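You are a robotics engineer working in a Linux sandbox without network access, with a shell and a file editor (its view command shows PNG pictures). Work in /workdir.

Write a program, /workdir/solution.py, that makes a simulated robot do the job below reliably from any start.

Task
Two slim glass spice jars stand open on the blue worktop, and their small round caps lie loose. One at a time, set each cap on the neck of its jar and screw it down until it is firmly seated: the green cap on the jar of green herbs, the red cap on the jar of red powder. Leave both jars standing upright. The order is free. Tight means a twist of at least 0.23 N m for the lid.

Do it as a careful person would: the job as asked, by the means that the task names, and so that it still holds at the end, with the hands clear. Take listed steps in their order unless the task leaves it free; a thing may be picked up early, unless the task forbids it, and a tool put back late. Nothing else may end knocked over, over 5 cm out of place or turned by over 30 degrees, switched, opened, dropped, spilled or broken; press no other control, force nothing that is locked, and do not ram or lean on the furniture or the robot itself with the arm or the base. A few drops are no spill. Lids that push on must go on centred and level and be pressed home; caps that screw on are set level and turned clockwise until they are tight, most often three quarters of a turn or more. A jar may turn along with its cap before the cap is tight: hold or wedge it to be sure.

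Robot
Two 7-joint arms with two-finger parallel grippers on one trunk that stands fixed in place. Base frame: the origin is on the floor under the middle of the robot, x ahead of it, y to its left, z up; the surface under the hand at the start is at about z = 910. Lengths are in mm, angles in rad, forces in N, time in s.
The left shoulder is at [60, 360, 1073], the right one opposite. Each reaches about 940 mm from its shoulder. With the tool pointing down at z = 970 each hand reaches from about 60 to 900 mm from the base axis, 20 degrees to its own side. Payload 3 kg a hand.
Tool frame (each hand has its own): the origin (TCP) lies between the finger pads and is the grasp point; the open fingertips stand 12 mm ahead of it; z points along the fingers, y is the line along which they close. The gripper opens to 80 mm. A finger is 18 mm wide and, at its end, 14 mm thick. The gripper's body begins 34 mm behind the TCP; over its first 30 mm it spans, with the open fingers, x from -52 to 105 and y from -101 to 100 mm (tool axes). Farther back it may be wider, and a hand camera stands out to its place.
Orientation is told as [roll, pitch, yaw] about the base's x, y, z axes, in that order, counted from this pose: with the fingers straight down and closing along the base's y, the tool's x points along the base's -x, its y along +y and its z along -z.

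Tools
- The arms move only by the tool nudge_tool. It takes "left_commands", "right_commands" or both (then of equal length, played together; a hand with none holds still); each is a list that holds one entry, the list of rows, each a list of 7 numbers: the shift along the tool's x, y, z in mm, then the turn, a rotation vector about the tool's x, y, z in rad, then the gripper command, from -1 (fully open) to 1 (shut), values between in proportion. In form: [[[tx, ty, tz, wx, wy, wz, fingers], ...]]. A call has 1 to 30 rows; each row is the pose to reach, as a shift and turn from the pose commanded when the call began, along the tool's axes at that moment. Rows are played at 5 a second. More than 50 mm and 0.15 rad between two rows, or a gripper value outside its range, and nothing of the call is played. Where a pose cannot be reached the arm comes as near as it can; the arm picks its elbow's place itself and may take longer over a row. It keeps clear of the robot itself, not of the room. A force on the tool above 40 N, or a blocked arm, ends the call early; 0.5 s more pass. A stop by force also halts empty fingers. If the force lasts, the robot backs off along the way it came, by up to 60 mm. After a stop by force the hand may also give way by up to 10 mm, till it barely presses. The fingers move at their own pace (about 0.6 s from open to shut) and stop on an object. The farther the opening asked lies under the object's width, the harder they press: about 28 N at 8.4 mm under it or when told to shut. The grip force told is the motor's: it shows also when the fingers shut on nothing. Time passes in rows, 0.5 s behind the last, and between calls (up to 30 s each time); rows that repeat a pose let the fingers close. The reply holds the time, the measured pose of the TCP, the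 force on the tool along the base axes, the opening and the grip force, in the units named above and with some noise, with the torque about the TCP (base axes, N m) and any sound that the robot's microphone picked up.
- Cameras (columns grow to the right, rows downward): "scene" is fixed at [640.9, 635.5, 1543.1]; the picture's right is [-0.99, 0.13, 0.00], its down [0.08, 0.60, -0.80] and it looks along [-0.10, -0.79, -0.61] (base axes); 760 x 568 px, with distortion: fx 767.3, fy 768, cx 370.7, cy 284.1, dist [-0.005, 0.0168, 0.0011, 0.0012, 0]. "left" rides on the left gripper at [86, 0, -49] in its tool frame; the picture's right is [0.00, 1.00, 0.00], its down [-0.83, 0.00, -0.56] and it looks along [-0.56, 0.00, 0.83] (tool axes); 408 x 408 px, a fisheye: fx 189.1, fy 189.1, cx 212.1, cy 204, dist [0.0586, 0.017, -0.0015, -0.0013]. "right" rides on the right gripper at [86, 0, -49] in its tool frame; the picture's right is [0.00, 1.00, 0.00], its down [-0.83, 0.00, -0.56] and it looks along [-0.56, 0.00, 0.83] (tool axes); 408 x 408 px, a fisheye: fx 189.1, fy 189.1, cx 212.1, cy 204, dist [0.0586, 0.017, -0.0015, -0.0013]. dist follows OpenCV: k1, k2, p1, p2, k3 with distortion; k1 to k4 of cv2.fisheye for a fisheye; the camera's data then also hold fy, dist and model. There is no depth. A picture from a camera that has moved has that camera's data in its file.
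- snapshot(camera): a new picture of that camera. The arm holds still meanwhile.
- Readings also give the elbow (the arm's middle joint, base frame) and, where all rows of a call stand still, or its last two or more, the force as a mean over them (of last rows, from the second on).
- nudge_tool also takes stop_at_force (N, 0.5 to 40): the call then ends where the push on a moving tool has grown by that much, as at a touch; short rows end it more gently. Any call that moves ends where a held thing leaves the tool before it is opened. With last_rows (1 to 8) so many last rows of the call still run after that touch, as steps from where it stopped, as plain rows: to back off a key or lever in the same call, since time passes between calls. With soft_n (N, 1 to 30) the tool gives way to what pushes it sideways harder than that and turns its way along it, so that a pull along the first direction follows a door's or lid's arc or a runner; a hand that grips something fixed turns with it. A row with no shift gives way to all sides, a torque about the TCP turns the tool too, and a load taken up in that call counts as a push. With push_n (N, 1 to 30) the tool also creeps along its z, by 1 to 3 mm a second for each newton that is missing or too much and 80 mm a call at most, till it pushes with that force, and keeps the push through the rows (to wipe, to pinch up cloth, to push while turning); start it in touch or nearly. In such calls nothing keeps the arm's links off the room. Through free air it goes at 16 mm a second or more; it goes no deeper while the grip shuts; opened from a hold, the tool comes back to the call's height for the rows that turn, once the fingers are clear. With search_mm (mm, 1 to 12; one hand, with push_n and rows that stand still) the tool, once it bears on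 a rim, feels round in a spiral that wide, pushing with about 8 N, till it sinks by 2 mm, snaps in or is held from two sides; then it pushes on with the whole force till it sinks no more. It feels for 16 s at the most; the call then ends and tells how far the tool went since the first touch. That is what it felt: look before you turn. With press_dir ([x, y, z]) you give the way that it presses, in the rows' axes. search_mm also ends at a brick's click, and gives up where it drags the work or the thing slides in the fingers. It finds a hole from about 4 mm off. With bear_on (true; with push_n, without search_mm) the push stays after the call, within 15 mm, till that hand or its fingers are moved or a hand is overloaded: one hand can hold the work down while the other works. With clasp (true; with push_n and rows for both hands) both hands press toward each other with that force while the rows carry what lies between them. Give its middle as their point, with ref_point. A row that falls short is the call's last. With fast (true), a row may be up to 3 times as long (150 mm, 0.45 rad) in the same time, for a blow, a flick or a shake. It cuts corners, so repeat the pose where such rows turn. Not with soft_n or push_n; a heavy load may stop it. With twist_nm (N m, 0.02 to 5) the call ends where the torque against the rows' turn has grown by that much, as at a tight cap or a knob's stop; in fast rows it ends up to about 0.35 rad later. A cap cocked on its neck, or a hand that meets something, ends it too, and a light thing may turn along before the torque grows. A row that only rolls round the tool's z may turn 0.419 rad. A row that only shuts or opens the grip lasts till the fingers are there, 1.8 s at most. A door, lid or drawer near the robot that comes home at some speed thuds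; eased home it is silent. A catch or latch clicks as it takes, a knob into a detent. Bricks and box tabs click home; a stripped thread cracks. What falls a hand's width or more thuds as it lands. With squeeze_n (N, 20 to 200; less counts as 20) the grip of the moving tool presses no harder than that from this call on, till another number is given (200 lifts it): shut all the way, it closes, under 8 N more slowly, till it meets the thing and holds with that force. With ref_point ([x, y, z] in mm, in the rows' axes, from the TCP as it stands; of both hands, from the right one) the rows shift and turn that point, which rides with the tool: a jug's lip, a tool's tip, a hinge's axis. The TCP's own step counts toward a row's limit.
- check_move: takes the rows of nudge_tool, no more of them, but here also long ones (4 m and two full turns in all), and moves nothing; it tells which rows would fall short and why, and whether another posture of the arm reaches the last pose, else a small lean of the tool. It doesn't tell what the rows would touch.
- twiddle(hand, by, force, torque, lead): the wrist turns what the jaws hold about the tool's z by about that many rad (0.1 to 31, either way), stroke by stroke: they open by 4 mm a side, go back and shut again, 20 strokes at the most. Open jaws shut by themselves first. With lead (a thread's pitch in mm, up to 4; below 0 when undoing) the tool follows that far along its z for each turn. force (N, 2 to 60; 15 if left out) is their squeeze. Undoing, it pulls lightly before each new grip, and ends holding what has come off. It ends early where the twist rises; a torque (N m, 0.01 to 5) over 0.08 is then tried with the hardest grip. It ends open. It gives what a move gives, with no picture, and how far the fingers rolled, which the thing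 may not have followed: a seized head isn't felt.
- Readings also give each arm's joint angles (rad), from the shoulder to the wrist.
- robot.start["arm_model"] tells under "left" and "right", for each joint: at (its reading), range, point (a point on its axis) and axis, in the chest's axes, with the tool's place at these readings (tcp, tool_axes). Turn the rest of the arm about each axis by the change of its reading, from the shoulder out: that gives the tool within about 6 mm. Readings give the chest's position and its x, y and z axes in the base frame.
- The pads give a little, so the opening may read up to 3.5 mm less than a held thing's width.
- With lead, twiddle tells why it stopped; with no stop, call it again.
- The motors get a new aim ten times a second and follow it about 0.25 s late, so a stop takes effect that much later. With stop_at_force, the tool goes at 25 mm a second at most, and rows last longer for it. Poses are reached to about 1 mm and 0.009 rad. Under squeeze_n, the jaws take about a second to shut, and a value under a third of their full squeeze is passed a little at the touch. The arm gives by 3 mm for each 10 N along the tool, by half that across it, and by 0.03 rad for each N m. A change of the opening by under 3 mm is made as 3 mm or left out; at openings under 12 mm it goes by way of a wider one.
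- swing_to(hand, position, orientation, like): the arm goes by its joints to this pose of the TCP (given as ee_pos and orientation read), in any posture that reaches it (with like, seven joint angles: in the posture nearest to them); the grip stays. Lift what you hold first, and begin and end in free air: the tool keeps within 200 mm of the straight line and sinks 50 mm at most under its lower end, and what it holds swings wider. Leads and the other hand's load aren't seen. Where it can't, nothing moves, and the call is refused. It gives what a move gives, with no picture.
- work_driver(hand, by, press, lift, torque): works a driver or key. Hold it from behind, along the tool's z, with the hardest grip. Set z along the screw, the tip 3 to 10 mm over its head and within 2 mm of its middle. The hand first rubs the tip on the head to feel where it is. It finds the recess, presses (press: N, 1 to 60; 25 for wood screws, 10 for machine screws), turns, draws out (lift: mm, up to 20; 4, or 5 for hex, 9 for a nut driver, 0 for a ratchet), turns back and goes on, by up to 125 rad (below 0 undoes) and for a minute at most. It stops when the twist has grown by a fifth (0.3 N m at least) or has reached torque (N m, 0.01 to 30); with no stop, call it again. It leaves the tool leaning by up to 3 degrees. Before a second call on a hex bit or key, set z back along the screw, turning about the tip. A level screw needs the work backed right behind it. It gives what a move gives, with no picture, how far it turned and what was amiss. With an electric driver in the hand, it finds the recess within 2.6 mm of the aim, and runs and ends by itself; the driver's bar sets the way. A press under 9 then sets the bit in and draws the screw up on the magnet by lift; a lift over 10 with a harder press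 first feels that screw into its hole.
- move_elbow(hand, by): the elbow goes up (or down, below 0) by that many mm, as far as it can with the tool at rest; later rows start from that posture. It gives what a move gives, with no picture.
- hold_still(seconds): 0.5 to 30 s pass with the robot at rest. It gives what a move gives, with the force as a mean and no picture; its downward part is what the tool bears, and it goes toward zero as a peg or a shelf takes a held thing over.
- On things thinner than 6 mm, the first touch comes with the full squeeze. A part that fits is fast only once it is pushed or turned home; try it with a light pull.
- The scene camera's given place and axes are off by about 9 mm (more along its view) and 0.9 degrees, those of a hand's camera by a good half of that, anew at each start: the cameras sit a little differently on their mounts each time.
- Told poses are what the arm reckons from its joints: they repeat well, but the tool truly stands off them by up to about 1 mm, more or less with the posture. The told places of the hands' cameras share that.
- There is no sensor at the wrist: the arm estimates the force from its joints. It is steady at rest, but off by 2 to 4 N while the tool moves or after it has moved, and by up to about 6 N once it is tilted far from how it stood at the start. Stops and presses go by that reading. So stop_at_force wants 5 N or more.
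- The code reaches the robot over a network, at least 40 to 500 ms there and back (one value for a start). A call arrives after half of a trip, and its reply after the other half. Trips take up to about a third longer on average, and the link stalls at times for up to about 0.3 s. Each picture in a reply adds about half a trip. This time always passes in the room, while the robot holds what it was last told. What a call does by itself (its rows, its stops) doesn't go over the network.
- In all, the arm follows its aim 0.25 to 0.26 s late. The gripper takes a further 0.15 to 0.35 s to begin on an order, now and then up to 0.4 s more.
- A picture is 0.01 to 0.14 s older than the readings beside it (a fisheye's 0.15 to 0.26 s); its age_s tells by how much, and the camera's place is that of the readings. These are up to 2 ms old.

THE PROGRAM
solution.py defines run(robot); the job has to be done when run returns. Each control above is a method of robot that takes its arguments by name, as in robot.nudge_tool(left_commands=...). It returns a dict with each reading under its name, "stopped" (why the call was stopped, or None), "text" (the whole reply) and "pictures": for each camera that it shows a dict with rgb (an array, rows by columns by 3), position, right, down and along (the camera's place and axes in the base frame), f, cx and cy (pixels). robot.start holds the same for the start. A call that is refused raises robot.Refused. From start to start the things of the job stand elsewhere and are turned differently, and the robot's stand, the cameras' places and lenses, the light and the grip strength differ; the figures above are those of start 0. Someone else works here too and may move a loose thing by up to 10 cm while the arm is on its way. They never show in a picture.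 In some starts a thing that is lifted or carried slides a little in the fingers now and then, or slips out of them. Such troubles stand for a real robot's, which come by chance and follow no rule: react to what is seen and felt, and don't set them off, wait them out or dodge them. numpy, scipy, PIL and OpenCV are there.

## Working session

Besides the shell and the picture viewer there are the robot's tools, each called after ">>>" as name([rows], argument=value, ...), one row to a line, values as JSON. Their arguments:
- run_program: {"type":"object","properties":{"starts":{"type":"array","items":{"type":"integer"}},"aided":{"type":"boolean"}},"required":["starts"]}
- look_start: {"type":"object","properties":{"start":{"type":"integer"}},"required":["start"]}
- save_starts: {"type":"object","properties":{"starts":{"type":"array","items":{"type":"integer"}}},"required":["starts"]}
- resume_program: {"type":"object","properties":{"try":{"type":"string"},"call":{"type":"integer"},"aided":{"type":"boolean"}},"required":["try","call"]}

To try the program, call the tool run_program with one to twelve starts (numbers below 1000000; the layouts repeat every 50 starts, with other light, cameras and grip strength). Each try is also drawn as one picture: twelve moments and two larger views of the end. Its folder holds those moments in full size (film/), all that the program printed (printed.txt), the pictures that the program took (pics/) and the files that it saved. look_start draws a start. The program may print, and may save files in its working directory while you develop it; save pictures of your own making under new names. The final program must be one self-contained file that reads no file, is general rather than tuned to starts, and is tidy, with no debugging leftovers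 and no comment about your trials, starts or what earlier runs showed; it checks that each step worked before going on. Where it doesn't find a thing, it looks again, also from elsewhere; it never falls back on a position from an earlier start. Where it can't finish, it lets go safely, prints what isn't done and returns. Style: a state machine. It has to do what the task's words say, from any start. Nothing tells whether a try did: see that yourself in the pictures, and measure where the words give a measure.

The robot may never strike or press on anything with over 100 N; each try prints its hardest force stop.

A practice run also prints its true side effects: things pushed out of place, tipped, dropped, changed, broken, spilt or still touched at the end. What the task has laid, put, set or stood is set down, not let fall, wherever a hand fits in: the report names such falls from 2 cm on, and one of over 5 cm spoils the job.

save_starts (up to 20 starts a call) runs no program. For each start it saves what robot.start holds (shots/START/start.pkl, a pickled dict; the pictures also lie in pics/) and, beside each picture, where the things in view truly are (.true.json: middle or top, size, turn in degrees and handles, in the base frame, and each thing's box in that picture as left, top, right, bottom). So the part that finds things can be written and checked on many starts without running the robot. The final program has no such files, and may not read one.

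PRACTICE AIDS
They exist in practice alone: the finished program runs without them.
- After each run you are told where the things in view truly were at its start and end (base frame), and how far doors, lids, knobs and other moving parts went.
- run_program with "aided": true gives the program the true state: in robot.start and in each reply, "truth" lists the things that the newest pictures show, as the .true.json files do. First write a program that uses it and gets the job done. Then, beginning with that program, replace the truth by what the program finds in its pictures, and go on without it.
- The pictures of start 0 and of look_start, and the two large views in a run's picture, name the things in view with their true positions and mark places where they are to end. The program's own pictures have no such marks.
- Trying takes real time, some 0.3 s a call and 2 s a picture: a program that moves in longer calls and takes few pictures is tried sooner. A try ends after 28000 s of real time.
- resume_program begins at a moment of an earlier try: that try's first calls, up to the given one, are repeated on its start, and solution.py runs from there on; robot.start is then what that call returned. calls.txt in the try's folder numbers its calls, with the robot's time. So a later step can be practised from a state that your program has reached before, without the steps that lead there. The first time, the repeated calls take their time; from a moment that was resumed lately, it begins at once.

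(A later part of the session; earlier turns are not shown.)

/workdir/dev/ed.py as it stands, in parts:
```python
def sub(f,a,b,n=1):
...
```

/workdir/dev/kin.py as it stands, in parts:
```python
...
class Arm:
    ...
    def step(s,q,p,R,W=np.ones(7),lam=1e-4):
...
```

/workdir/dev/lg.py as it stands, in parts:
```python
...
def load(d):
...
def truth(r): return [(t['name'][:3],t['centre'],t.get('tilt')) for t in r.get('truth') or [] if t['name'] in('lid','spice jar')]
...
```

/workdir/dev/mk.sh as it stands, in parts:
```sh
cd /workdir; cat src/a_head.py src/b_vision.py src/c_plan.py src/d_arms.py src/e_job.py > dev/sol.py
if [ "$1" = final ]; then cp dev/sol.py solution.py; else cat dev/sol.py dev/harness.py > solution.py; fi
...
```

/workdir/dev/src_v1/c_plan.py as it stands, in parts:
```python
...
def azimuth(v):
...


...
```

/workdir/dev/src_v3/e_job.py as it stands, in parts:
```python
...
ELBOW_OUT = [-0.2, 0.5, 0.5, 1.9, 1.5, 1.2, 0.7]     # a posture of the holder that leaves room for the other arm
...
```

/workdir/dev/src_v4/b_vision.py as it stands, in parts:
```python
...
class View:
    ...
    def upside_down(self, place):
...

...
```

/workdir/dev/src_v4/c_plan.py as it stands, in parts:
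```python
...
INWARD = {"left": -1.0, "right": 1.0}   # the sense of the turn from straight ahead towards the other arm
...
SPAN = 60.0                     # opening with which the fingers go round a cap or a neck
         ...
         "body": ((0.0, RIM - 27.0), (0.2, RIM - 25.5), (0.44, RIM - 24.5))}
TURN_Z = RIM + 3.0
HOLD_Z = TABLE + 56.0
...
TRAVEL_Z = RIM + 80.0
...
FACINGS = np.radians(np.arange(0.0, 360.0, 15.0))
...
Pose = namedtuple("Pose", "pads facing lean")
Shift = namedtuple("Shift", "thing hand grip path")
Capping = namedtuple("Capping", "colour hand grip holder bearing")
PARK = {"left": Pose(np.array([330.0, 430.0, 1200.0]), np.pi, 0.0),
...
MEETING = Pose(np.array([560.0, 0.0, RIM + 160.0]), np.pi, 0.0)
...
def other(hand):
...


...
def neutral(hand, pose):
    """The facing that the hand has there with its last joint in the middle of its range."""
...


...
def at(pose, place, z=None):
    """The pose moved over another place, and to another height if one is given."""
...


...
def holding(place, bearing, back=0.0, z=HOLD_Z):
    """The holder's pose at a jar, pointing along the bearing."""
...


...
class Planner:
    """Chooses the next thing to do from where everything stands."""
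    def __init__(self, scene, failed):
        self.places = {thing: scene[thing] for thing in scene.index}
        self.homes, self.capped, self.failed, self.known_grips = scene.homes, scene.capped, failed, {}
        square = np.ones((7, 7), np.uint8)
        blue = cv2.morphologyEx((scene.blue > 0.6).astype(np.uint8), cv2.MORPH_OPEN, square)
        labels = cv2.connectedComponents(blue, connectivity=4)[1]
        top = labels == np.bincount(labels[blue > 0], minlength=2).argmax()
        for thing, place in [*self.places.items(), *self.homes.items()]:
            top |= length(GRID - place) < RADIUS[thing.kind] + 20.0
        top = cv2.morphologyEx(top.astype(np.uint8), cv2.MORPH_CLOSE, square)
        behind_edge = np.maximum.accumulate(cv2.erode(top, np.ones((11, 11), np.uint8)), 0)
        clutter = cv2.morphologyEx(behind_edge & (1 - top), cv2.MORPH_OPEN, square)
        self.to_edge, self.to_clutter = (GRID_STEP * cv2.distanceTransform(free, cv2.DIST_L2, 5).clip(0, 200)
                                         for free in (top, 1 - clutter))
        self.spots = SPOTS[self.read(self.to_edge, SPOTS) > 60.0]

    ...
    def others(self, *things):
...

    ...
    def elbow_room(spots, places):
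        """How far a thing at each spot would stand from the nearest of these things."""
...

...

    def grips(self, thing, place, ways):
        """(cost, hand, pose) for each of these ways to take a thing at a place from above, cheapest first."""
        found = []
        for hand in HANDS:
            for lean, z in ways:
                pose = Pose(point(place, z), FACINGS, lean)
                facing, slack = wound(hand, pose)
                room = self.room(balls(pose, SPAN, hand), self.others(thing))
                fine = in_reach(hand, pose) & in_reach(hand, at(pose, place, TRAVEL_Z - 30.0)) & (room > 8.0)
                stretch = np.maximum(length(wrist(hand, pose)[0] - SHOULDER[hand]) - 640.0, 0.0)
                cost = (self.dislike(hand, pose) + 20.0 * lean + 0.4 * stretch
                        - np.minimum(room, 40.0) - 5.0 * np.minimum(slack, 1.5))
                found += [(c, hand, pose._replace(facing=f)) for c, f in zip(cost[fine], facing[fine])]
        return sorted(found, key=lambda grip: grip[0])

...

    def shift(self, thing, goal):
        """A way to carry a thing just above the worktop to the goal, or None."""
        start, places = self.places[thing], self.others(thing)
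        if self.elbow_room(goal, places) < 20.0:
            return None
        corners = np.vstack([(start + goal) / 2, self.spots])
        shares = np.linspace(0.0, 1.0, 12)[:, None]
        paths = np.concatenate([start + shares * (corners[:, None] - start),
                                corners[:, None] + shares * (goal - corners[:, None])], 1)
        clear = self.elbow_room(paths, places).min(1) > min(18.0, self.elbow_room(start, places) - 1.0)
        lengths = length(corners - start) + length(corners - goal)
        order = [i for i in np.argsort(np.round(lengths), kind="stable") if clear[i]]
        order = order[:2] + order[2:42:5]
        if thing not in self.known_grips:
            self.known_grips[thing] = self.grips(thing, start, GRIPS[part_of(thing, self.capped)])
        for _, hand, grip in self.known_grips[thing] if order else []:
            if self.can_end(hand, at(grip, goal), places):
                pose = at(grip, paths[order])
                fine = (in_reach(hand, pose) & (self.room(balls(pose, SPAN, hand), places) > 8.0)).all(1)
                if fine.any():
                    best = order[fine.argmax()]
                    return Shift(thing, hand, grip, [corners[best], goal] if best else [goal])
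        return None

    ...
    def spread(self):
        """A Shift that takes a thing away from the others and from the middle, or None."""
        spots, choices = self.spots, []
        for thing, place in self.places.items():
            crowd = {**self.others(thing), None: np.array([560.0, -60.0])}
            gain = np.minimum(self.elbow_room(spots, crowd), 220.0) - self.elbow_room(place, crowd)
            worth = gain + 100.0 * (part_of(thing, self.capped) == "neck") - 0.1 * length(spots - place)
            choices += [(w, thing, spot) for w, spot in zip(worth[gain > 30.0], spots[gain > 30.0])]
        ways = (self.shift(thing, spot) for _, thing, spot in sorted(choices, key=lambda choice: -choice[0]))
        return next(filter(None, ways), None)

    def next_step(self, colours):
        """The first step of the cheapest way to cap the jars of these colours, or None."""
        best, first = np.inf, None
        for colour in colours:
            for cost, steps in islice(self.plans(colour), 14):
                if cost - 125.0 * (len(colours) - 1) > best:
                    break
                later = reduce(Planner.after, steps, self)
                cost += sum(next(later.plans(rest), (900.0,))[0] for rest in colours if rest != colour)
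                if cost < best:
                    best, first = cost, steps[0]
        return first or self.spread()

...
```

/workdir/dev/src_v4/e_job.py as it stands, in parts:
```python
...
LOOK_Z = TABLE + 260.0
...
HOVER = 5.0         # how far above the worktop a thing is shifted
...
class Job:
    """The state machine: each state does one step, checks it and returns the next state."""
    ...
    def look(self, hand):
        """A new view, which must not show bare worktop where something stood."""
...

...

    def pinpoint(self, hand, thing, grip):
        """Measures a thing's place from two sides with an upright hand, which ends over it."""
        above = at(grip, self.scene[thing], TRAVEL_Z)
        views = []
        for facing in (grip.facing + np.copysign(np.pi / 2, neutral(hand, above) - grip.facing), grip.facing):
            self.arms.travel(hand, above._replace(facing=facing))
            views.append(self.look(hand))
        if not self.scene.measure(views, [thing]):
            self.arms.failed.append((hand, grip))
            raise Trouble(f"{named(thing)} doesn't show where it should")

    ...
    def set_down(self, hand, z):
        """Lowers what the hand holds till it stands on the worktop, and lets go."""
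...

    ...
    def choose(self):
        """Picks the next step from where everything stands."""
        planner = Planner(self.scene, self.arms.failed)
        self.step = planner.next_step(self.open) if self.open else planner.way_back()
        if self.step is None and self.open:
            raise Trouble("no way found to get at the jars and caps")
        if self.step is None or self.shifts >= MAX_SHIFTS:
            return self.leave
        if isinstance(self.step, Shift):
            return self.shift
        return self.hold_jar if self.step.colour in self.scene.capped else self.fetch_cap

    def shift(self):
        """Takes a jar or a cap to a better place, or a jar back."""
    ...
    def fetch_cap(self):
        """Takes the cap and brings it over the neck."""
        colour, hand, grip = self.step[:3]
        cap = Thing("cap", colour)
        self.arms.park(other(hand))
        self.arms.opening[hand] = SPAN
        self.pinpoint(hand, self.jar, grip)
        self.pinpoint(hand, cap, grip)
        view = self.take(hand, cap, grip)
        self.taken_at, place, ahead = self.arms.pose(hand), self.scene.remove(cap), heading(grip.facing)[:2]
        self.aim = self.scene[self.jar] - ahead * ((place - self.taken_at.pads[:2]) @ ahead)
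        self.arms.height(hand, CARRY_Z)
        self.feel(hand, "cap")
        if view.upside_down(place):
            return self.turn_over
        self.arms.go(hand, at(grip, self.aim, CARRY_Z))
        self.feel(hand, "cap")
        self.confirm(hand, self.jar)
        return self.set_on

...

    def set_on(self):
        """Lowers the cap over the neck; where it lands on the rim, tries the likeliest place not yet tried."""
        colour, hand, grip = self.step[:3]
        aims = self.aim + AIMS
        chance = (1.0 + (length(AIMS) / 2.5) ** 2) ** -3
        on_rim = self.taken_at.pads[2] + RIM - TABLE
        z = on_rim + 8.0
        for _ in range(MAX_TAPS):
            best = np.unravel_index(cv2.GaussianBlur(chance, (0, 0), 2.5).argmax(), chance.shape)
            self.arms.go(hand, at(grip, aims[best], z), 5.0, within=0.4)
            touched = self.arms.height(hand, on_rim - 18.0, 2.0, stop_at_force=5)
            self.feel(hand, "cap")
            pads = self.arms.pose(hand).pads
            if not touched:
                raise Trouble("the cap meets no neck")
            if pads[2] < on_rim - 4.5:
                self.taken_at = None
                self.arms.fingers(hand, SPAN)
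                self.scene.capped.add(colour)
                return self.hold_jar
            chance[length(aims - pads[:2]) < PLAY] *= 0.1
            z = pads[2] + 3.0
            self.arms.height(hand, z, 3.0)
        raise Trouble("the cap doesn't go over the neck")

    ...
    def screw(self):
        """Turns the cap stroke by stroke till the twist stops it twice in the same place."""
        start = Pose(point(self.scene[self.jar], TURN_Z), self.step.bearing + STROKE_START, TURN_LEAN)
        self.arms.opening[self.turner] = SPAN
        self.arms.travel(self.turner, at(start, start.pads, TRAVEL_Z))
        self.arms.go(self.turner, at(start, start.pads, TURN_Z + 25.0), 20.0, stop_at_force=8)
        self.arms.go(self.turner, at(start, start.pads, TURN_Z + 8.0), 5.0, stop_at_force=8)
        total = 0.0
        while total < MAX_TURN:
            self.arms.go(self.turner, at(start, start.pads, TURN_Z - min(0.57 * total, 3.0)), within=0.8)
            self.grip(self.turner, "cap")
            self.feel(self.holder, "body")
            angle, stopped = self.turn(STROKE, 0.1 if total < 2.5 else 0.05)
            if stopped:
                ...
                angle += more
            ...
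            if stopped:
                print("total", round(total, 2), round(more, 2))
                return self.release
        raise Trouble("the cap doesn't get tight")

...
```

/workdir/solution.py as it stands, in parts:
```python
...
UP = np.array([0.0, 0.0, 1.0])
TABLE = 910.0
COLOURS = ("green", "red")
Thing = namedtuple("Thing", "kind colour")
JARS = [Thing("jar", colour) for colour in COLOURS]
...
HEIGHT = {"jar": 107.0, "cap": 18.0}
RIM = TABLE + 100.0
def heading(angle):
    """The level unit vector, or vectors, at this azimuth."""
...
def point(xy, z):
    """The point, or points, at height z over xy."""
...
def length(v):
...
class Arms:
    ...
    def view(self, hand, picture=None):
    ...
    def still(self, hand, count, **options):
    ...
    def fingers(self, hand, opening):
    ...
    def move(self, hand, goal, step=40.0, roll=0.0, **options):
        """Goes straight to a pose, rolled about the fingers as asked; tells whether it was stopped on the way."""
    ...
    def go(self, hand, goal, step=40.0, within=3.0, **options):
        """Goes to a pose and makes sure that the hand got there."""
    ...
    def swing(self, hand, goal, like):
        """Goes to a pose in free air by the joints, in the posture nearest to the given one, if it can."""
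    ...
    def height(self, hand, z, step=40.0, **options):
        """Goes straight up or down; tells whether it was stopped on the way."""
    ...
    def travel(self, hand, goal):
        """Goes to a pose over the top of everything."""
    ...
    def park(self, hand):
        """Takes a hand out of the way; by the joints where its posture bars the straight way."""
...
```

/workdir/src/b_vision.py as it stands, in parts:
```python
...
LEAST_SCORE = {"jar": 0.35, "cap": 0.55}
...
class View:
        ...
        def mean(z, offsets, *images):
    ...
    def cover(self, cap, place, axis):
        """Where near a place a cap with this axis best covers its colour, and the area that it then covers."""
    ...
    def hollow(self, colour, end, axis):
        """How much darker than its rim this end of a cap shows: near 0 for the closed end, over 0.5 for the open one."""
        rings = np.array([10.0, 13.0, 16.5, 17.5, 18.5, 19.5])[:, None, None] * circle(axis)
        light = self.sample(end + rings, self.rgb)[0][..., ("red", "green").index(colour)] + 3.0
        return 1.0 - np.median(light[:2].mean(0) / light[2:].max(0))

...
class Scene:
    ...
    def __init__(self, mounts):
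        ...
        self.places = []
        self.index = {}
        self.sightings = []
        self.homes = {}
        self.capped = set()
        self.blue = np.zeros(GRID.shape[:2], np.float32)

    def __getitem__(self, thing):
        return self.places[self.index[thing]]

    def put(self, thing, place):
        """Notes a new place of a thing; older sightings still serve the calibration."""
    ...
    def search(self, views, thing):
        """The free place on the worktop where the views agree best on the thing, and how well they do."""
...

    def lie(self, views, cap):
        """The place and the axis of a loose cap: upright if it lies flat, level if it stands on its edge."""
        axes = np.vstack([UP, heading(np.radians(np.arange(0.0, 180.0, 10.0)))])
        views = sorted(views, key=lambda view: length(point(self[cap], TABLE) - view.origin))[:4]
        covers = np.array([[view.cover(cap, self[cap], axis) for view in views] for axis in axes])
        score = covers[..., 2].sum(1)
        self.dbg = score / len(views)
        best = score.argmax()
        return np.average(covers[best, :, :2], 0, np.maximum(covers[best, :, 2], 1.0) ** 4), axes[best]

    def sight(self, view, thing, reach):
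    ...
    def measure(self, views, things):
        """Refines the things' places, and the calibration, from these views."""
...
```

```bash
cd /workdir/dev; cat > /tmp/e.py <<'E'
from ed import sub
sub('b_vision.py','''        """The place and the axis of a loose cap: upright if it lies flat, level if it stands on its edge."""
        axes = np.vstack([UP, heading(np.radians(np.arange(0.0, 180.0, 10.0)))])
        views = sorted(views, key=lambda view: length(point(self[cap], TABLE) - view.origin))[:4]
        covers = np.array([[view.cover(cap, self[cap], axis) for view in views] for axis in axes])
        score = covers[..., 2].sum(1)
        self.dbg = score / len(views)
        best = score.argmax()
        return np.average(covers[best, :, :2], 0, np.maximum(covers[best, :, 2], 1.0) ** 4), axes[best]
''','''        """Notes whether a loose cap lies flat or stands on its edge; if that, also its place and its axis."""
        axes = np.vstack([UP, heading(np.radians(np.arange(0.0, 180.0, 7.5)))])
        views = sorted(views, key=lambda view: length(point(self[cap], TABLE) - view.origin))[:4]
        covers = np.array([[view.cover(cap, self[cap], axis) for view in views] for axis in axes])
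        best = np.argmax(covers[..., 2].sum(1) * (1.0 + 0.05 * axes[:, 2]))
        self.on_edge.pop(cap, None)
        if best:
            self.on_edge[cap] = axes[best]
            self.put(cap, np.average(covers[best, :, :2], 0, np.maximum(covers[best, :, 2], 1.0) ** 4))
''')
sub('b_vision.py','def lie(self, views, cap):','def check_lie(self, views, cap):')
sub('b_vision.py','''        self.capped = set()
''','''        self.capped = set()
        self.on_edge = {}
''')
sub('b_vision.py','''        self.index = {}
        for thing in [Thing("cap", colour) for colour in COLOURS if colour not in tight] + JARS:
            place, score = self.search(views, thing)
            if score > LEAST_SCORE[thing.kind]:
                self.put(thing, place)
        found = self.measure(views, list(self.index))
        self.index = {thing: number for thing, number in self.index.items() if thing in found}
        self.homes = {**{thing: self[thing] for thing in self.index}, **self.homes}
''','''        before = {thing: self[thing] for thing in self.index}
        self.index, self.on_edge = {}, {}
        for thing in [Thing("cap", colour) for colour in COLOURS if colour not in tight] + JARS:
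            place, score = self.search(views, thing)
            if score > LEAST_SCORE[thing.kind]:
                self.put(thing, place)
                if thing.kind == "cap":
                    self.check_lie(views, thing)
        found = self.measure(views, [thing for thing in self.index if thing not in self.on_edge]) | set(self.on_edge)
        self.index = {thing: number for thing, number in self.index.items() if thing in found}
        self.homes = {**{thing: self[thing] for thing in self.index}, **self.homes}
''')
sub('b_vision.py','''        before = {thing: self[thing] for thing in self.index}
''','')
sub('c_plan.py','''TURN_Z = RIM''','''EDGE_Z = TABLE + 20.0           # height of the pads on a cap that stands on its edge
TIP = 0.44                      # such a cap is taken with this lean and set down with the opposite one
TURN_Z = RIM''')
sub('c_plan.py','''Capping = namedtuple''','''Tipping = namedtuple("Tipping", "cap hand grip")
Capping = namedtuple''')
sub('c_plan.py','''        self.homes, self.capped, self.failed, self.known_grips = scene.homes, scene.capped, failed, {}
''','''        self.homes, self.capped, self.on_edge = scene.homes, scene.capped, scene.on_edge
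        self.failed, self.known_grips = failed, {}
''')
sub('c_plan.py','def grips(self, thing, place, ways):','def grips(self, thing, place, ways, facings=FACINGS):')
sub('c_plan.py','pose = Pose(point(place, z), FACINGS, lean)','pose = Pose(point(place, z), facings, lean)')
sub('c_plan.py','''    def shift(self, thing, goal):''','''    def tipping(self, cap):
        """A way to lay down a cap that stands on its edge, to whichever side, or None."""
        facings = azimuth(self.on_edge[cap]) + np.array([0.0, np.pi])
        ways = [(hand, grip._replace(pads=None, lean=0.0))
                for _, hand, grip in self.grips(cap, self.places[cap], [(-TIP, EDGE_Z), (TIP, EDGE_Z)], facings)]
        return next((Tipping(cap, hand, at(grip, self.places[cap], EDGE_Z))
                     for hand, grip in ways if ways.count((hand, grip)) == 2), None)

    def shift(self, thing, goal):''')
sub('c_plan.py','''        for thing, place in self.places.items():
            crowd =''','''        for thing, place in self.others(*self.on_edge).items():
            crowd =''')
sub('c_plan.py','''        best, first = np.inf, None
        for colour in colours:''','''        if self.on_edge:
            return self.tipping(next(iter(self.on_edge))) or self.spread()
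        best, first = np.inf, None
        for colour in colours:''')
sub('e_job.py','''            return self.shift
''','''            return self.shift
        if isinstance(self.step, Tipping):
            return self.lay_flat
''')
sub('e_job.py','''    def pinpoint(self, hand, thing, grip):
        """Measures a thing's place from two sides with an upright hand, which ends over it."""
        above = at(grip, self.scene[thing], TRAVEL_Z)
        views = []
        for facing in (grip.facing + np.copysign(np.pi / 2, neutral(hand, above) - grip.facing), grip.facing):
            self.arms.travel(hand, above._replace(facing=facing))
            views.append(self.look(hand))
        if not self.scene.measure(views, [thing]):
''','''    def two_views(self, hand, thing, grip):
        """Views of a thing from two sides by an upright hand, which ends over it."""
        above = at(grip, self.scene[thing], TRAVEL_Z)
        views = []
        for facing in (grip.facing + np.copysign(np.pi / 2, neutral(hand, above) - grip.facing), grip.facing):
            self.arms.travel(hand, above._replace(facing=facing))
            views.append(self.look(hand))
        return views

    def pinpoint(self, hand, thing, grip):
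        if not self.scene.measure(self.two_views(hand, thing, grip), [thing]):
''')
sub('e_job.py','if view.upside_down(place):','if view.hollow(colour, point(place, TABLE + HEIGHT["cap"]), UP):')
sub('b_vision.py','''        """How much darker than its rim this end of a cap shows: near 0 for the closed end, over 0.5 for the open one."""''','''        """Whether this end of a cap is the open one, which shows much darker than its rim."""''')
sub('b_vision.py','return 1.0 - np.median(light[:2].mean(0) / light[2:].max(0))','return np.median(light[:2].mean(0) / light[2:].max(0)) < 0.62')
sub('e_job.py','''    def set_on(self):''','''    def lay_flat(self):
        """Takes a cap that stands on its edge and tips it over onto its open end."""
        cap, hand, grip = self.step
        self.arms.park(other(hand))
        self.arms.opening[hand] = SPAN
        self.scene.check_lie(self.two_views(hand, cap, grip), cap)
        if cap not in self.scene.on_edge:
            return self.choose
        place, turn = self.scene[cap], azimuth(self.scene.on_edge[cap]) - grip.facing
        grip = at(grip, place)._replace(facing=grip.facing + (turn + np.pi / 2) % np.pi - np.pi / 2)
        self.arms.go(hand, at(grip, place, EDGE_Z + 40.0), 20.0, stop_at_force=8)
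        towards_camera = heading(grip.facing)
        hollow = self.look(hand).hollow(cap.colour, grip.pads + 9.0 * towards_camera, towards_camera)
        grip = grip._replace(lean=-TIP if hollow else TIP)
        self.arms.go(hand, at(grip, place, EDGE_Z + 40.0), stop_at_force=8)
        self.arms.go(hand, grip, 5.0, within=0.8, stop_at_force=8)
        self.grip(hand, "cap")
        self.arms.height(hand, EDGE_Z + 2 * HOVER, 5.0)
        self.arms.go(hand, at(grip, place, EDGE_Z + 2 * HOVER)._replace(lean=-grip.lean), stop_at_force=8)
        self.set_down(hand, EDGE_Z)
        return self.recover

    def set_on(self):''')
sub('e_job.py','''                print("total", round(total, 2), round(more, 2))
''','')
E
PYTHONPATH=. python /tmp/e.py; sh mk.sh
cat > t_edge.py <<'E'
# fault injection: stand the fetched cap on its edge, go on until it is fetched again; twice
import random
_n=[0]
_fetch=Job.fetch_cap
def _f(self):
    nxt=_fetch(self)
    _n[0]+=1
    if nxt.__name__=='turn_over':
        print('TURN OVER'); _n[0]-=1; return nxt
    if _n[0]>2: raise SystemExit
    hand=self.step.hand; a=self.arms
    P=Planner(self.scene,[]); spots=P.spots[(P.elbow_room(P.spots,P.places)>110)&(P.spots[:,0]<680)&(P.spots[:,0]>490)&(P.spots[:,1]*INWARD[hand]<120)]
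    if not len(spots): raise SystemExit
    spot=spots[random.randrange(len(spots))]; bearing=(INWARD[hand]*random.uniform(.8,1.9))%(2*np.pi)
    a.travel(hand,MEETING); a.swing(hand,holding(spot,bearing,0,LOOK_Z),ELBOW_OUT)
    self.taken_at=None
    a.move(hand,holding(spot,bearing,0,HOLD_Z-4),20.,stop_at_force=8); a.fingers(hand,80.); a.still(hand,4)
    print('EDGE at',spot,round(np.degrees(bearing)))
    a.height(hand,TRAVEL_Z+10)
    return self.recover
_f.__name__='fetch_cap'; Job.fetch_cap=_f
_run=run
def run(robot):
    try: _run(robot)
    except SystemExit: pass
E
cat t_edge.py >> ../solution.py
```

```text
1329 solution.py
```

>>> run_program(starts=[0,3,5,6], aided=true)

```text
start 0: the program ran to its end; ended at 1168 s after 590 calls; force stops 0; side effects: spice was pushed out of place; spice/cap is still touched; picture: runs/039_start0/film.png
truly, at the start (base frame, mm): spice jar middle [798.0, 105.0, 960.0], turned -117.0 degrees; spice jar middle [765.0, 32.0, 960.0], turned 79.0 degrees; lid middle [570.0, -41.0, 919.0], turned -90.0 degrees; lid middle [570.0, 159.0, 919.0], turned -90.0 degrees; cooker oven dial middle [498.0, 342.0, 857.0], turned to 0.0 degrees (shut 0.0, open 260.0); red canister lid middle [1000.0, -361.0, 1065.0], turned -90.0 degrees; corner drawer middle [655.0, -285.0, 770.0], slid to 0.0 (shut 0.0, open 380.0); cooker front right knob middle [498.0, 473.0, 857.0], turned to 180.0 degrees (shut 180.0, open 0.0); red canister middle [1000.0, -361.0, 990.0], turned -90.0 degrees
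truly, at the end (base frame, mm): spice jar middle [680.0, -198.0, 960.0], turned -118.0 degrees; spice jar middle [769.0, 99.0, 960.0], turned 79.0 degrees; lid middle [680.0, -198.0, 1037.0], turned -41.0 degrees; red canister lid middle [1000.0, -361.0, 1065.0], turned -90.0 degrees; red canister middle [1000.0, -361.0, 990.0], turned -90.0 degrees; cooker front right knob middle [498.0, 473.0, 857.0], turned to 180.0 degrees (shut 180.0, open 0.0); cooker oven dial middle [498.0, 342.0, 857.0], turned to 0.0 degrees (shut 0.0, open 260.0); lid middle [536.0, 189.0, 919.0], turned -90.0 degrees
truly, parts that move: cooker oven dial turns from 0 (shut) to 260 (open) degrees: 0 at the start, 0 to 0 on the way, 0 at the end; corner drawer slides from 0 (shut) to 380 (open) mm: 0 at the start, 0 to 0 on the way, 0 at the end; cooker front right knob turns from 180 (shut) to 0 (open) degrees: 180 at the start, 180 to 180 on the way, 180 at the end; cooker-side drawer slides from 0 (shut) to 380 (open) mm: 0 at the start, 0 to 0 on the way, 0 at the end; cooker back right knob turns from 180 (shut) to 0 (open) degrees: 180 at the start, 180 to 180 on the way, 180 at the end; microwave power dial turns from -60 (shut) to 60 (open) degrees: 60 at the start, 60 to 60 on the way, 60 at the end; microwave timer dial turns from 0 (shut) to 270 (open) degrees: 0 at the start, 0 to 0 on the way, 0 at the end
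shift: the red jar has slid in the fingers
shift: the red jar has slid in the fingers
EDGE at [ 560. -440.] 85
EDGE at [ 530. -350.] 70
choose: no way found to get at the jars and caps
choose: no way found to get at the jars and caps
choose: no way found to get at the jars and caps
shift: the green jar doesn't hang straight in the fingers
choose: no way found to get at the jars and caps
choose: no way found to get at the jars and caps
choose: no way found to get at the jars and caps
choose: no way found to get at the jars and caps
choose: no way found to get at the jars and caps
choose: no way found to get at the jars and caps
choose: no way found to get at the jars and caps
choose: no way found to get at the jars and caps
choose: no way found to get at the jars and caps

start 3: the program ran to its end; ended at 513 s after 227 calls; force stops 0; side effects: spice/cap is still touched; picture: runs/039_start3/film.png
truly, at the start (base frame, mm): spice jar middle [547.0, -54.0, 960.0], turned -154.0 degrees; spice jar middle [490.0, -267.0, 960.0], turned 178.0 degrees; lid middle [467.0, -180.0, 919.0], turned -90.0 degrees; lid middle [467.0, 20.0, 919.0], turned -90.0 degrees; batter bowl middle [377.0, -711.0, 978.0], turned -66.0 degrees
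truly, at the end (base frame, mm): spice jar middle [547.0, -54.0, 960.0], turned -154.0 degrees; spice jar middle [490.0, -267.0, 960.0], turned 178.0 degrees; lid middle [546.0, -54.0, 1039.0], turned -131.0 degrees; lid middle [467.0, -180.0, 919.0], turned -90.0 degrees; cooker-side drawer middle [606.0, 80.0, 771.0], slid to 0.0 (shut 0.0, open 380.0); corner drawer middle [605.0, -285.0, 770.0], slid to 0.0 (shut 0.0, open 380.0); batter bowl middle [377.0, -711.0, 978.0], turned -66.0 degrees; cooker oven dial middle [448.0, 342.0, 857.0], turned to 0.0 degrees (shut 0.0, open 260.0)
truly, parts that move: cooker-side drawer slides from 0 (shut) to 380 (open) mm: 0 at the start, 0 to 0 on the way, 0 at the end; cooker oven dial turns from 0 (shut) to 260 (open) degrees: 0 at the start, 0 to 0 on the way, 0 at the end; cooker front right knob turns from 180 (shut) to 0 (open) degrees: 180 at the start, 180 to 180 on the way, 180 at the end; corner drawer slides from 0 (shut) to 380 (open) mm: 0 at the start, 0 to 0 on the way, 0 at the end; cooker back right knob turns from 180 (shut) to 0 (open) degrees: 180 at the start, 180 to 180 on the way, 180 at the end
EDGE at [650. 160.] 299
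TURN OVER
EDGE at [530. 190.] 283
TURN OVER

start 5: the program ran to its end; ended at 100 s after 58 calls; force stops 0; side effects: spice/cap is still touched; picture: runs/039_start5/film.png
truly, at the start (base frame, mm): spice jar middle [728.0, 166.0, 960.0], turned -166.0 degrees; spice jar middle [766.0, 71.0, 960.0], turned 0.0 degrees; lid middle [570.0, -11.0, 919.0], turned -90.0 degrees; cooker front right knob middle [498.0, 473.0, 857.0], turned to 180.0 degrees (shut 180.0, open 0.0); cooker oven dial middle [498.0, 342.0, 857.0], turned to 0.0 degrees (shut 0.0, open 260.0); lid middle [570.0, 189.0, 919.0], turned -90.0 degrees; cooker back right knob middle [498.0, 604.0, 857.0], turned to 180.0 degrees (shut 180.0, open 0.0); cooker-side drawer middle [656.0, 80.0, 771.0], slid to 0.0 (shut 0.0, open 380.0)
truly, at the end (base frame, mm): spice jar middle [589.0, 98.0, 960.0], turned -166.0 degrees; spice jar middle [766.0, 71.0, 960.0], turned 0.0 degrees; lid middle [589.0, 99.0, 1039.0], turned -90.0 degrees; lid middle [570.0, -11.0, 919.0], turned -90.0 degrees; cooker-side drawer middle [656.0, 80.0, 771.0], slid to 0.0 (shut 0.0, open 380.0); cooker oven dial middle [498.0, 342.0, 857.0], turned to 0.0 degrees (shut 0.0, open 260.0); batter bowl middle [427.0, -711.0, 978.0], turned -66.0 degrees; cooker front right knob middle [498.0, 473.0, 857.0], turned to 180.0 degrees (shut 180.0, open 0.0)
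truly, parts that move: cooker front right knob turns from 180 (shut) to 0 (open) degrees: 180 at the start, 180 to 180 on the way, 180 at the end; cooker oven dial turns from 0 (shut) to 260 (open) degrees: 0 at the start, 0 to 0 on the way, 0 at the end; cooker back right knob turns from 180 (shut) to 0 (open) degrees: 180 at the start, 180 to 180 on the way, 180 at the end; cooker-side drawer slides from 0 (shut) to 380 (open) mm: 0 at the start, 0 to 0 on the way, 0 at the end; corner drawer slides from 0 (shut) to 380 (open) mm: 0 at the start, 0 to 0 on the way, 0 at the end

start 6: the program ran to its end; ended at 805 s after 396 calls; force stops 1, the hardest at 40 N; side effects: spice/cap is still touched; picture: runs/039_start6/film.png
truly, at the start (base frame, mm): spice jar middle [498.0, -143.0, 960.0], turned 151.0 degrees; spice jar middle [482.0, -311.0, 960.0], turned -158.0 degrees; lid middle [570.0, 100.0, 919.0], turned -90.0 degrees; lid middle [570.0, -100.0, 919.0], turned -90.0 degrees
truly, at the end (base frame, mm): spice jar middle [622.0, -20.0, 960.0], turned 150.0 degrees; spice jar middle [482.0, -311.0, 960.0], turned -158.0 degrees; lid middle [623.0, -19.0, 1039.0], turned 104.0 degrees; lid middle [570.0, -100.0, 919.0], turned -90.0 degrees; cooker-side drawer middle [655.0, 30.0, 771.0], slid to 0.0 (shut 0.0, open 380.0); cooker oven dial middle [498.0, 292.0, 857.0], turned to 0.0 degrees (shut 0.0, open 260.0); batter bowl middle [427.0, -760.0, 978.0], turned -66.0 degrees; corner drawer middle [655.0, -335.0, 770.0], slid to 0.0 (shut 0.0, open 380.0)
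truly, parts that move: cooker oven dial turns from 0 (shut) to 260 (open) degrees: 0 at the start, 0 to 0 on the way, 0 at the end; cooker-side drawer slides from 0 (shut) to 380 (open) mm: 0 at the start, 0 to 0 on the way, 0 at the end; cooker front right knob turns from 180 (shut) to 0 (open) degrees: 180 at the start, 180 to 180 on the way, 180 at the end; cooker back right knob turns from 180 (shut) to 0 (open) degrees: 180 at the start, 180 to 180 on the way, 180 at the end; corner drawer slides from 0 (shut) to 380 (open) mm: 0 at the start, 0 to 0 on the way, 0 at the end
shift: the green jar doesn't hang straight in the fingers
EDGE at [590. 160.] 255
fetch_cap: the left hand doesn't hold the cap: its opening is 54.0
fetch_cap: the left hand didn't get to its place: stopped in row 4 (left hand): the force on the tool changed by as much as was asked; the commanded pose now lies on the row's line, as far along as the tool got
TURN OVER
turn_over: the left hand didn't get to its place: stopped in row 9 (left hand): the held thing left the tool; the commanded pose is now the measured one
TURN OVER
EDGE at [590. 160.] 274
TURN OVER
```

```bash
cd /workdir/dev; cat > u5.py <<'E'
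from lg import *
# compact state trace with the true cap poses
L=load(sys.argv[1]); a=int(sys.argv[2]) if len(sys.argv)>2 else 0; b=int(sys.argv[3]) if len(sys.argv)>3 else 9999
last=None; seen=[]; out=''
for i,(n,k,r,st,ex) in enumerate(L):
    new=[t for t in truth(r) if t[0]=='lid' and (t[1][2]<935 or 1000<t[1][2]<1022) and not any(np.abs(np.array(t[1])-s[1]).max()<2.5 and abs((t[2] or 0)-(s[2] or 0))<3 for s in seen)]
    seen=[s for s in seen if not any(np.abs(np.array(t[1])-s[1]).max()<20 for t in new)]+new
    if not a<=i<b: continue
    s=st[0] if st else 'start'
    if s!=last: out+=f' |{i} {s}'; last=s
    for t in new: out+=f' [{i}: {",".join(str(int(v)) for v in t[1])}/{t[2] or 0}]'
    if r.get('stopped') and 'changed by as much' not in r['stopped'] and 'torque' not in r['stopped']: out+=f' <{i} {r["stopped"][25:75]}>'
print(out)
E
for s in 0 3 6; do echo == $s; python u5.py 039_start$s; done
```

```text
== 0
 |0 start [0: 570,-41,919/0] [0: 570,159,919/0] |1 survey |16 shift |29 recover |32 survey |46 shift |66 recover |68 survey |82 shift |121 _f <142 and): the arm was blocked (hand on something outsi> [143: 553,-561,919/0] |146 recover |148 survey |162 _f <181 and): the arm was blocked (hand on something outsi> [182: 482,-526,919/180] |185 recover |187 survey |201 shift [261: 570,-42,924/0] [262: 564,-12,924/0] [263: 559,16,925/1] [264: 553,46,924/0] [265: 548,74,924/0] [266: 542,103,924/0] [267: 537,132,924/0] [268: 530,162,924/0] [269: 531,161,919/0] [299: 530,161,924/0] [300: 532,177,924/0] [301: 533,193,924/0] [302: 533,193,919/0] [303: 536,189,919/0] |306 recover |308 survey |322 recover |324 survey |338 recover |340 survey |354 shift |373 recover |376 survey |390 shift |411 recover |412 survey |426 recover |428 survey |442 recover |444 survey |458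 recover |460 survey |474 recover |476 survey |490 recover |492 survey |506 recover |508 survey |522 recover |524 survey |538 recover |540 survey |554 shift |575 _f
== 3
 |0 start [0: 467,-180,919/0] [0: 467,20,919/0] |1 survey |16 _f [39: 637,183,919/180] |42 recover |44 survey |58 _f |75 turn_over |91 recover [93: 619,70,929/1] [94: 620,71,919/0] |98 survey |112 _f [135: 522,222,919/180] |138 recover |140 survey |154 _f |171 turn_over |187 recover [189: 620,70,928/1] [190: 620,70,919/1] |195 survey |209 _f
== 6
 |0 start [0: 570,100,919/0] [0: 570,-100,919/0] |1 survey |16 shift |44 recover |47 survey |61 shift |84 _f [105: 596,191,919/180] |108 recover |109 survey |124 _f <139 nd): the force on the tool passed its limit at 40 > |140 recover |144 survey |158 _f |172 recover |175 survey |189 _f |206 turn_over [207: 599,134,919/180] <207 nd): the held thing left the tool; the commanded p> |208 recover |210 survey |224 _f |241 turn_over |257 recover [259: 530,101,927/0] [260: 531,101,919/0] |264 survey |278 _f [303: 587,191,919/180] |306 recover |308 survey |322 _f |338 turn_over |353 recover [355: 529,101,928/0] [356: 529,101,919/0] |361 survey |375 _f
```

```bash
cd /workdir/dev; python lg.py 039_start6 103 175 | cut -c1-230 | grep -v "survey/"
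```

```text
   STEP Capping(colour='green', hand='left', grip=Pose(pads=([569.44187962,  99.77879491, 920.        ]), facing=(1.0471975511965974), lean=0.0), holder='left', bearing=(4.71238898038469))
103 _f/swing l t173 [ 591.3  165.2 1170.5] F [ 1. -3. -2.] w 38.0  lid[590,159,1169]/83 
104 _f l t182 [591.2 164.2 962.9] F [ 2. -3. -0.] w 38.0  lid[590,158,961]/83 
105 _f/fingers l t183 [591.2 164.2 962.9] F [ 2. -3. -0.] w 79.6  lid[596,191,919]/180 
106 _f l t185 [591.2 164.2 962.9] F [ 2. -3. -0.] w 79.6   
107 _f/height l t186 [ 591.3  164.9 1100. ] F [ 2. -4. -1.] w 79.6   
108 recover/clear_hands/park/travel/go l t190 [ 330.3  428.9 1203.3] F [ 3. -1. -1.] w 79.6   
111 survey PIC l 
113 survey PIC l 
115 survey PIC l 
119 survey PIC r 
121 survey PIC r 
123 survey PIC r 
   STEP Capping(colour='green', hand='left', grip=Pose(pads=([597.90436692, 193.91703805, 920.        ]), facing=(0.7853981633974483), lean=0.0), holder='left', bearing=(4.71238898038469))
124 _f/fetch_cap/park/travel/go r t223 [ 464.8 -325.4 1188.4] F [-0. -1.  0.] w 80.0   
125 _f/fetch_cap/park/travel/go r t225 [ 330.6 -429.6 1203.6] F [-0. -1.  0.] w 80.0   
126 _f/fetch_cap/pinpoint/two_views/travel/go l t230 [ 621.1  -20.3 1093.5] F [-2.  1. -2.] w 59.5   
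127 _f/fetch_cap/pinpoint/two_views/look PIC l 
128 _f/fetch_cap/pinpoint/two_views/travel/go l t234 [ 622.  -19. 1094.] F [ 2.  2. -2.] w 59.5   
129 _f/fetch_cap/pinpoint/two_views/look PIC l 
130 _f/fetch_cap/pinpoint/two_views/travel/go l t238 [ 598.   193.1 1092.4] F [ 1. -1. -4.] w 59.5   
131 _f/fetch_cap/pinpoint/two_views/look PIC l 
132 _f/fetch_cap/pinpoint/two_views/travel/go l t242 [ 598.4  194.4 1094.1] F [ 2. -0. -0.] w 59.5   
133 _f/fetch_cap/pinpoint/two_views/look PIC l 
134 _f/fetch_cap/take/go l t248 [596.6 192.4 956.7] F [ 1.  0. -2.] w 59.5   
135 _f/fetch_cap/take/look PIC l 
136 _f/fetch_cap/take/go l t250 [596.7 192.1 935.4] F [ 0. -0. -1.] w 59.5   
137 _f/fetch_cap/take/go l t251 [596.7 191.9 924.3] F [1. 1. 1.] w 59.7   
138 _f/fetch_cap/take/go l t251 [596.8 191.8 924.1] F [-1.  0.  3.] w 59.8   
139 _f/fetch_cap/take/grip/fingers l t252 [596.1 193.  923.7] F [ 1. -1.  0.] w 54.0 row 1 (left hand): the force on the tool passed its limit at 40   
140 recover/clear_hands/fingers l t254 [596.1 193.1 923.8] F [ 2.  1. -2.] w 60.1   
141 recover/clear_hands/park/travel/height l t255 [ 595.9  192.8 1063.9] F [ 3. -1. -0.] w 60.1   
142 recover/clear_hands/park/travel/go l t258 [ 462.6  311.7 1133.2] F [ 1. -0. -2.] w 60.1   
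143 recover/clear_hands/park/travel/go l t261 [ 330.8  430.4 1203.6] F [ 2. -1. -2.] w 60.1   
145 survey PIC l 
147 survey PIC l 
149 survey PIC l 
153 survey PIC r 
155 survey PIC r 
157 survey PIC r 
   STEP Capping(colour='green', hand='left', grip=Pose(pads=([597.69280352, 192.74053184, 920.        ]), facing=(0.7853981633974483), lean=0.0), holder='left', bearing=(4.71238898038469))
158 _f/fetch_cap/park/travel/go r t293 [ 464.3 -324.4 1189.2] F [-0. -1.  0.] w 80.0   
159 _f/fetch_cap/park/travel/go r t296 [ 330.4 -431.  1204.3] F [-0. -0. -0.] w 80.0   
160 _f/fetch_cap/pinpoint/two_views/travel/go l t299 [ 623.5  -18.7 1092. ] F [ 1.  2. -1.] w 60.1   
161 _f/fetch_cap/pinpoint/two_views/look PIC l 
162 _f/fetch_cap/pinpoint/two_views/travel/go l t303 [ 620.8  -18.8 1093.9] F [-1.  2. -2.] w 60.1   
163 _f/fetch_cap/pinpoint/two_views/look PIC l 
164 _f/fetch_cap/pinpoint/two_views/travel/go l t307 [ 597.5  192.5 1092.7] F [ 2.  1. -3.] w 60.1   
165 _f/fetch_cap/pinpoint/two_views/look PIC l 
166 _f/fetch_cap/pinpoint/two_views/travel/go l t310 [ 597.9  192.7 1094.2] F [ 2.  1. -2.] w 60.1   
167 _f/fetch_cap/pinpoint/two_views/look PIC l 
168 _f/fetch_cap/take/go l t317 [597.1 192.9 955.8] F [ 2. -1. -1.] w 60.1   
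169 _f/fetch_cap/take/look PIC l 
170 _f/fetch_cap/take/go l t318 [598.4 192.1 935.8] F [ 0.  0. -1.] w 60.1   
171 _f/fetch_cap/take/go l t320 [597.4 192.5 924.6] F [ 1.  1. -0.] w 59.9 row 4 (left hand): touch as w  
172 recover/clear_hands/park/travel/height l t321 [ 596.8  192.8 1063.3] F [ 1.  2. -2.] w 60.1   
173 recover/clear_hands/park/travel/go l t324 [ 463.8  311.6 1134.1] F [ 0.  0. -3.] w 60.1   
174 recover/clear_hands/park/travel/go l t327 [ 330.   429.  1204.4] F [ 1.  1. -1.] w 60.1   
```

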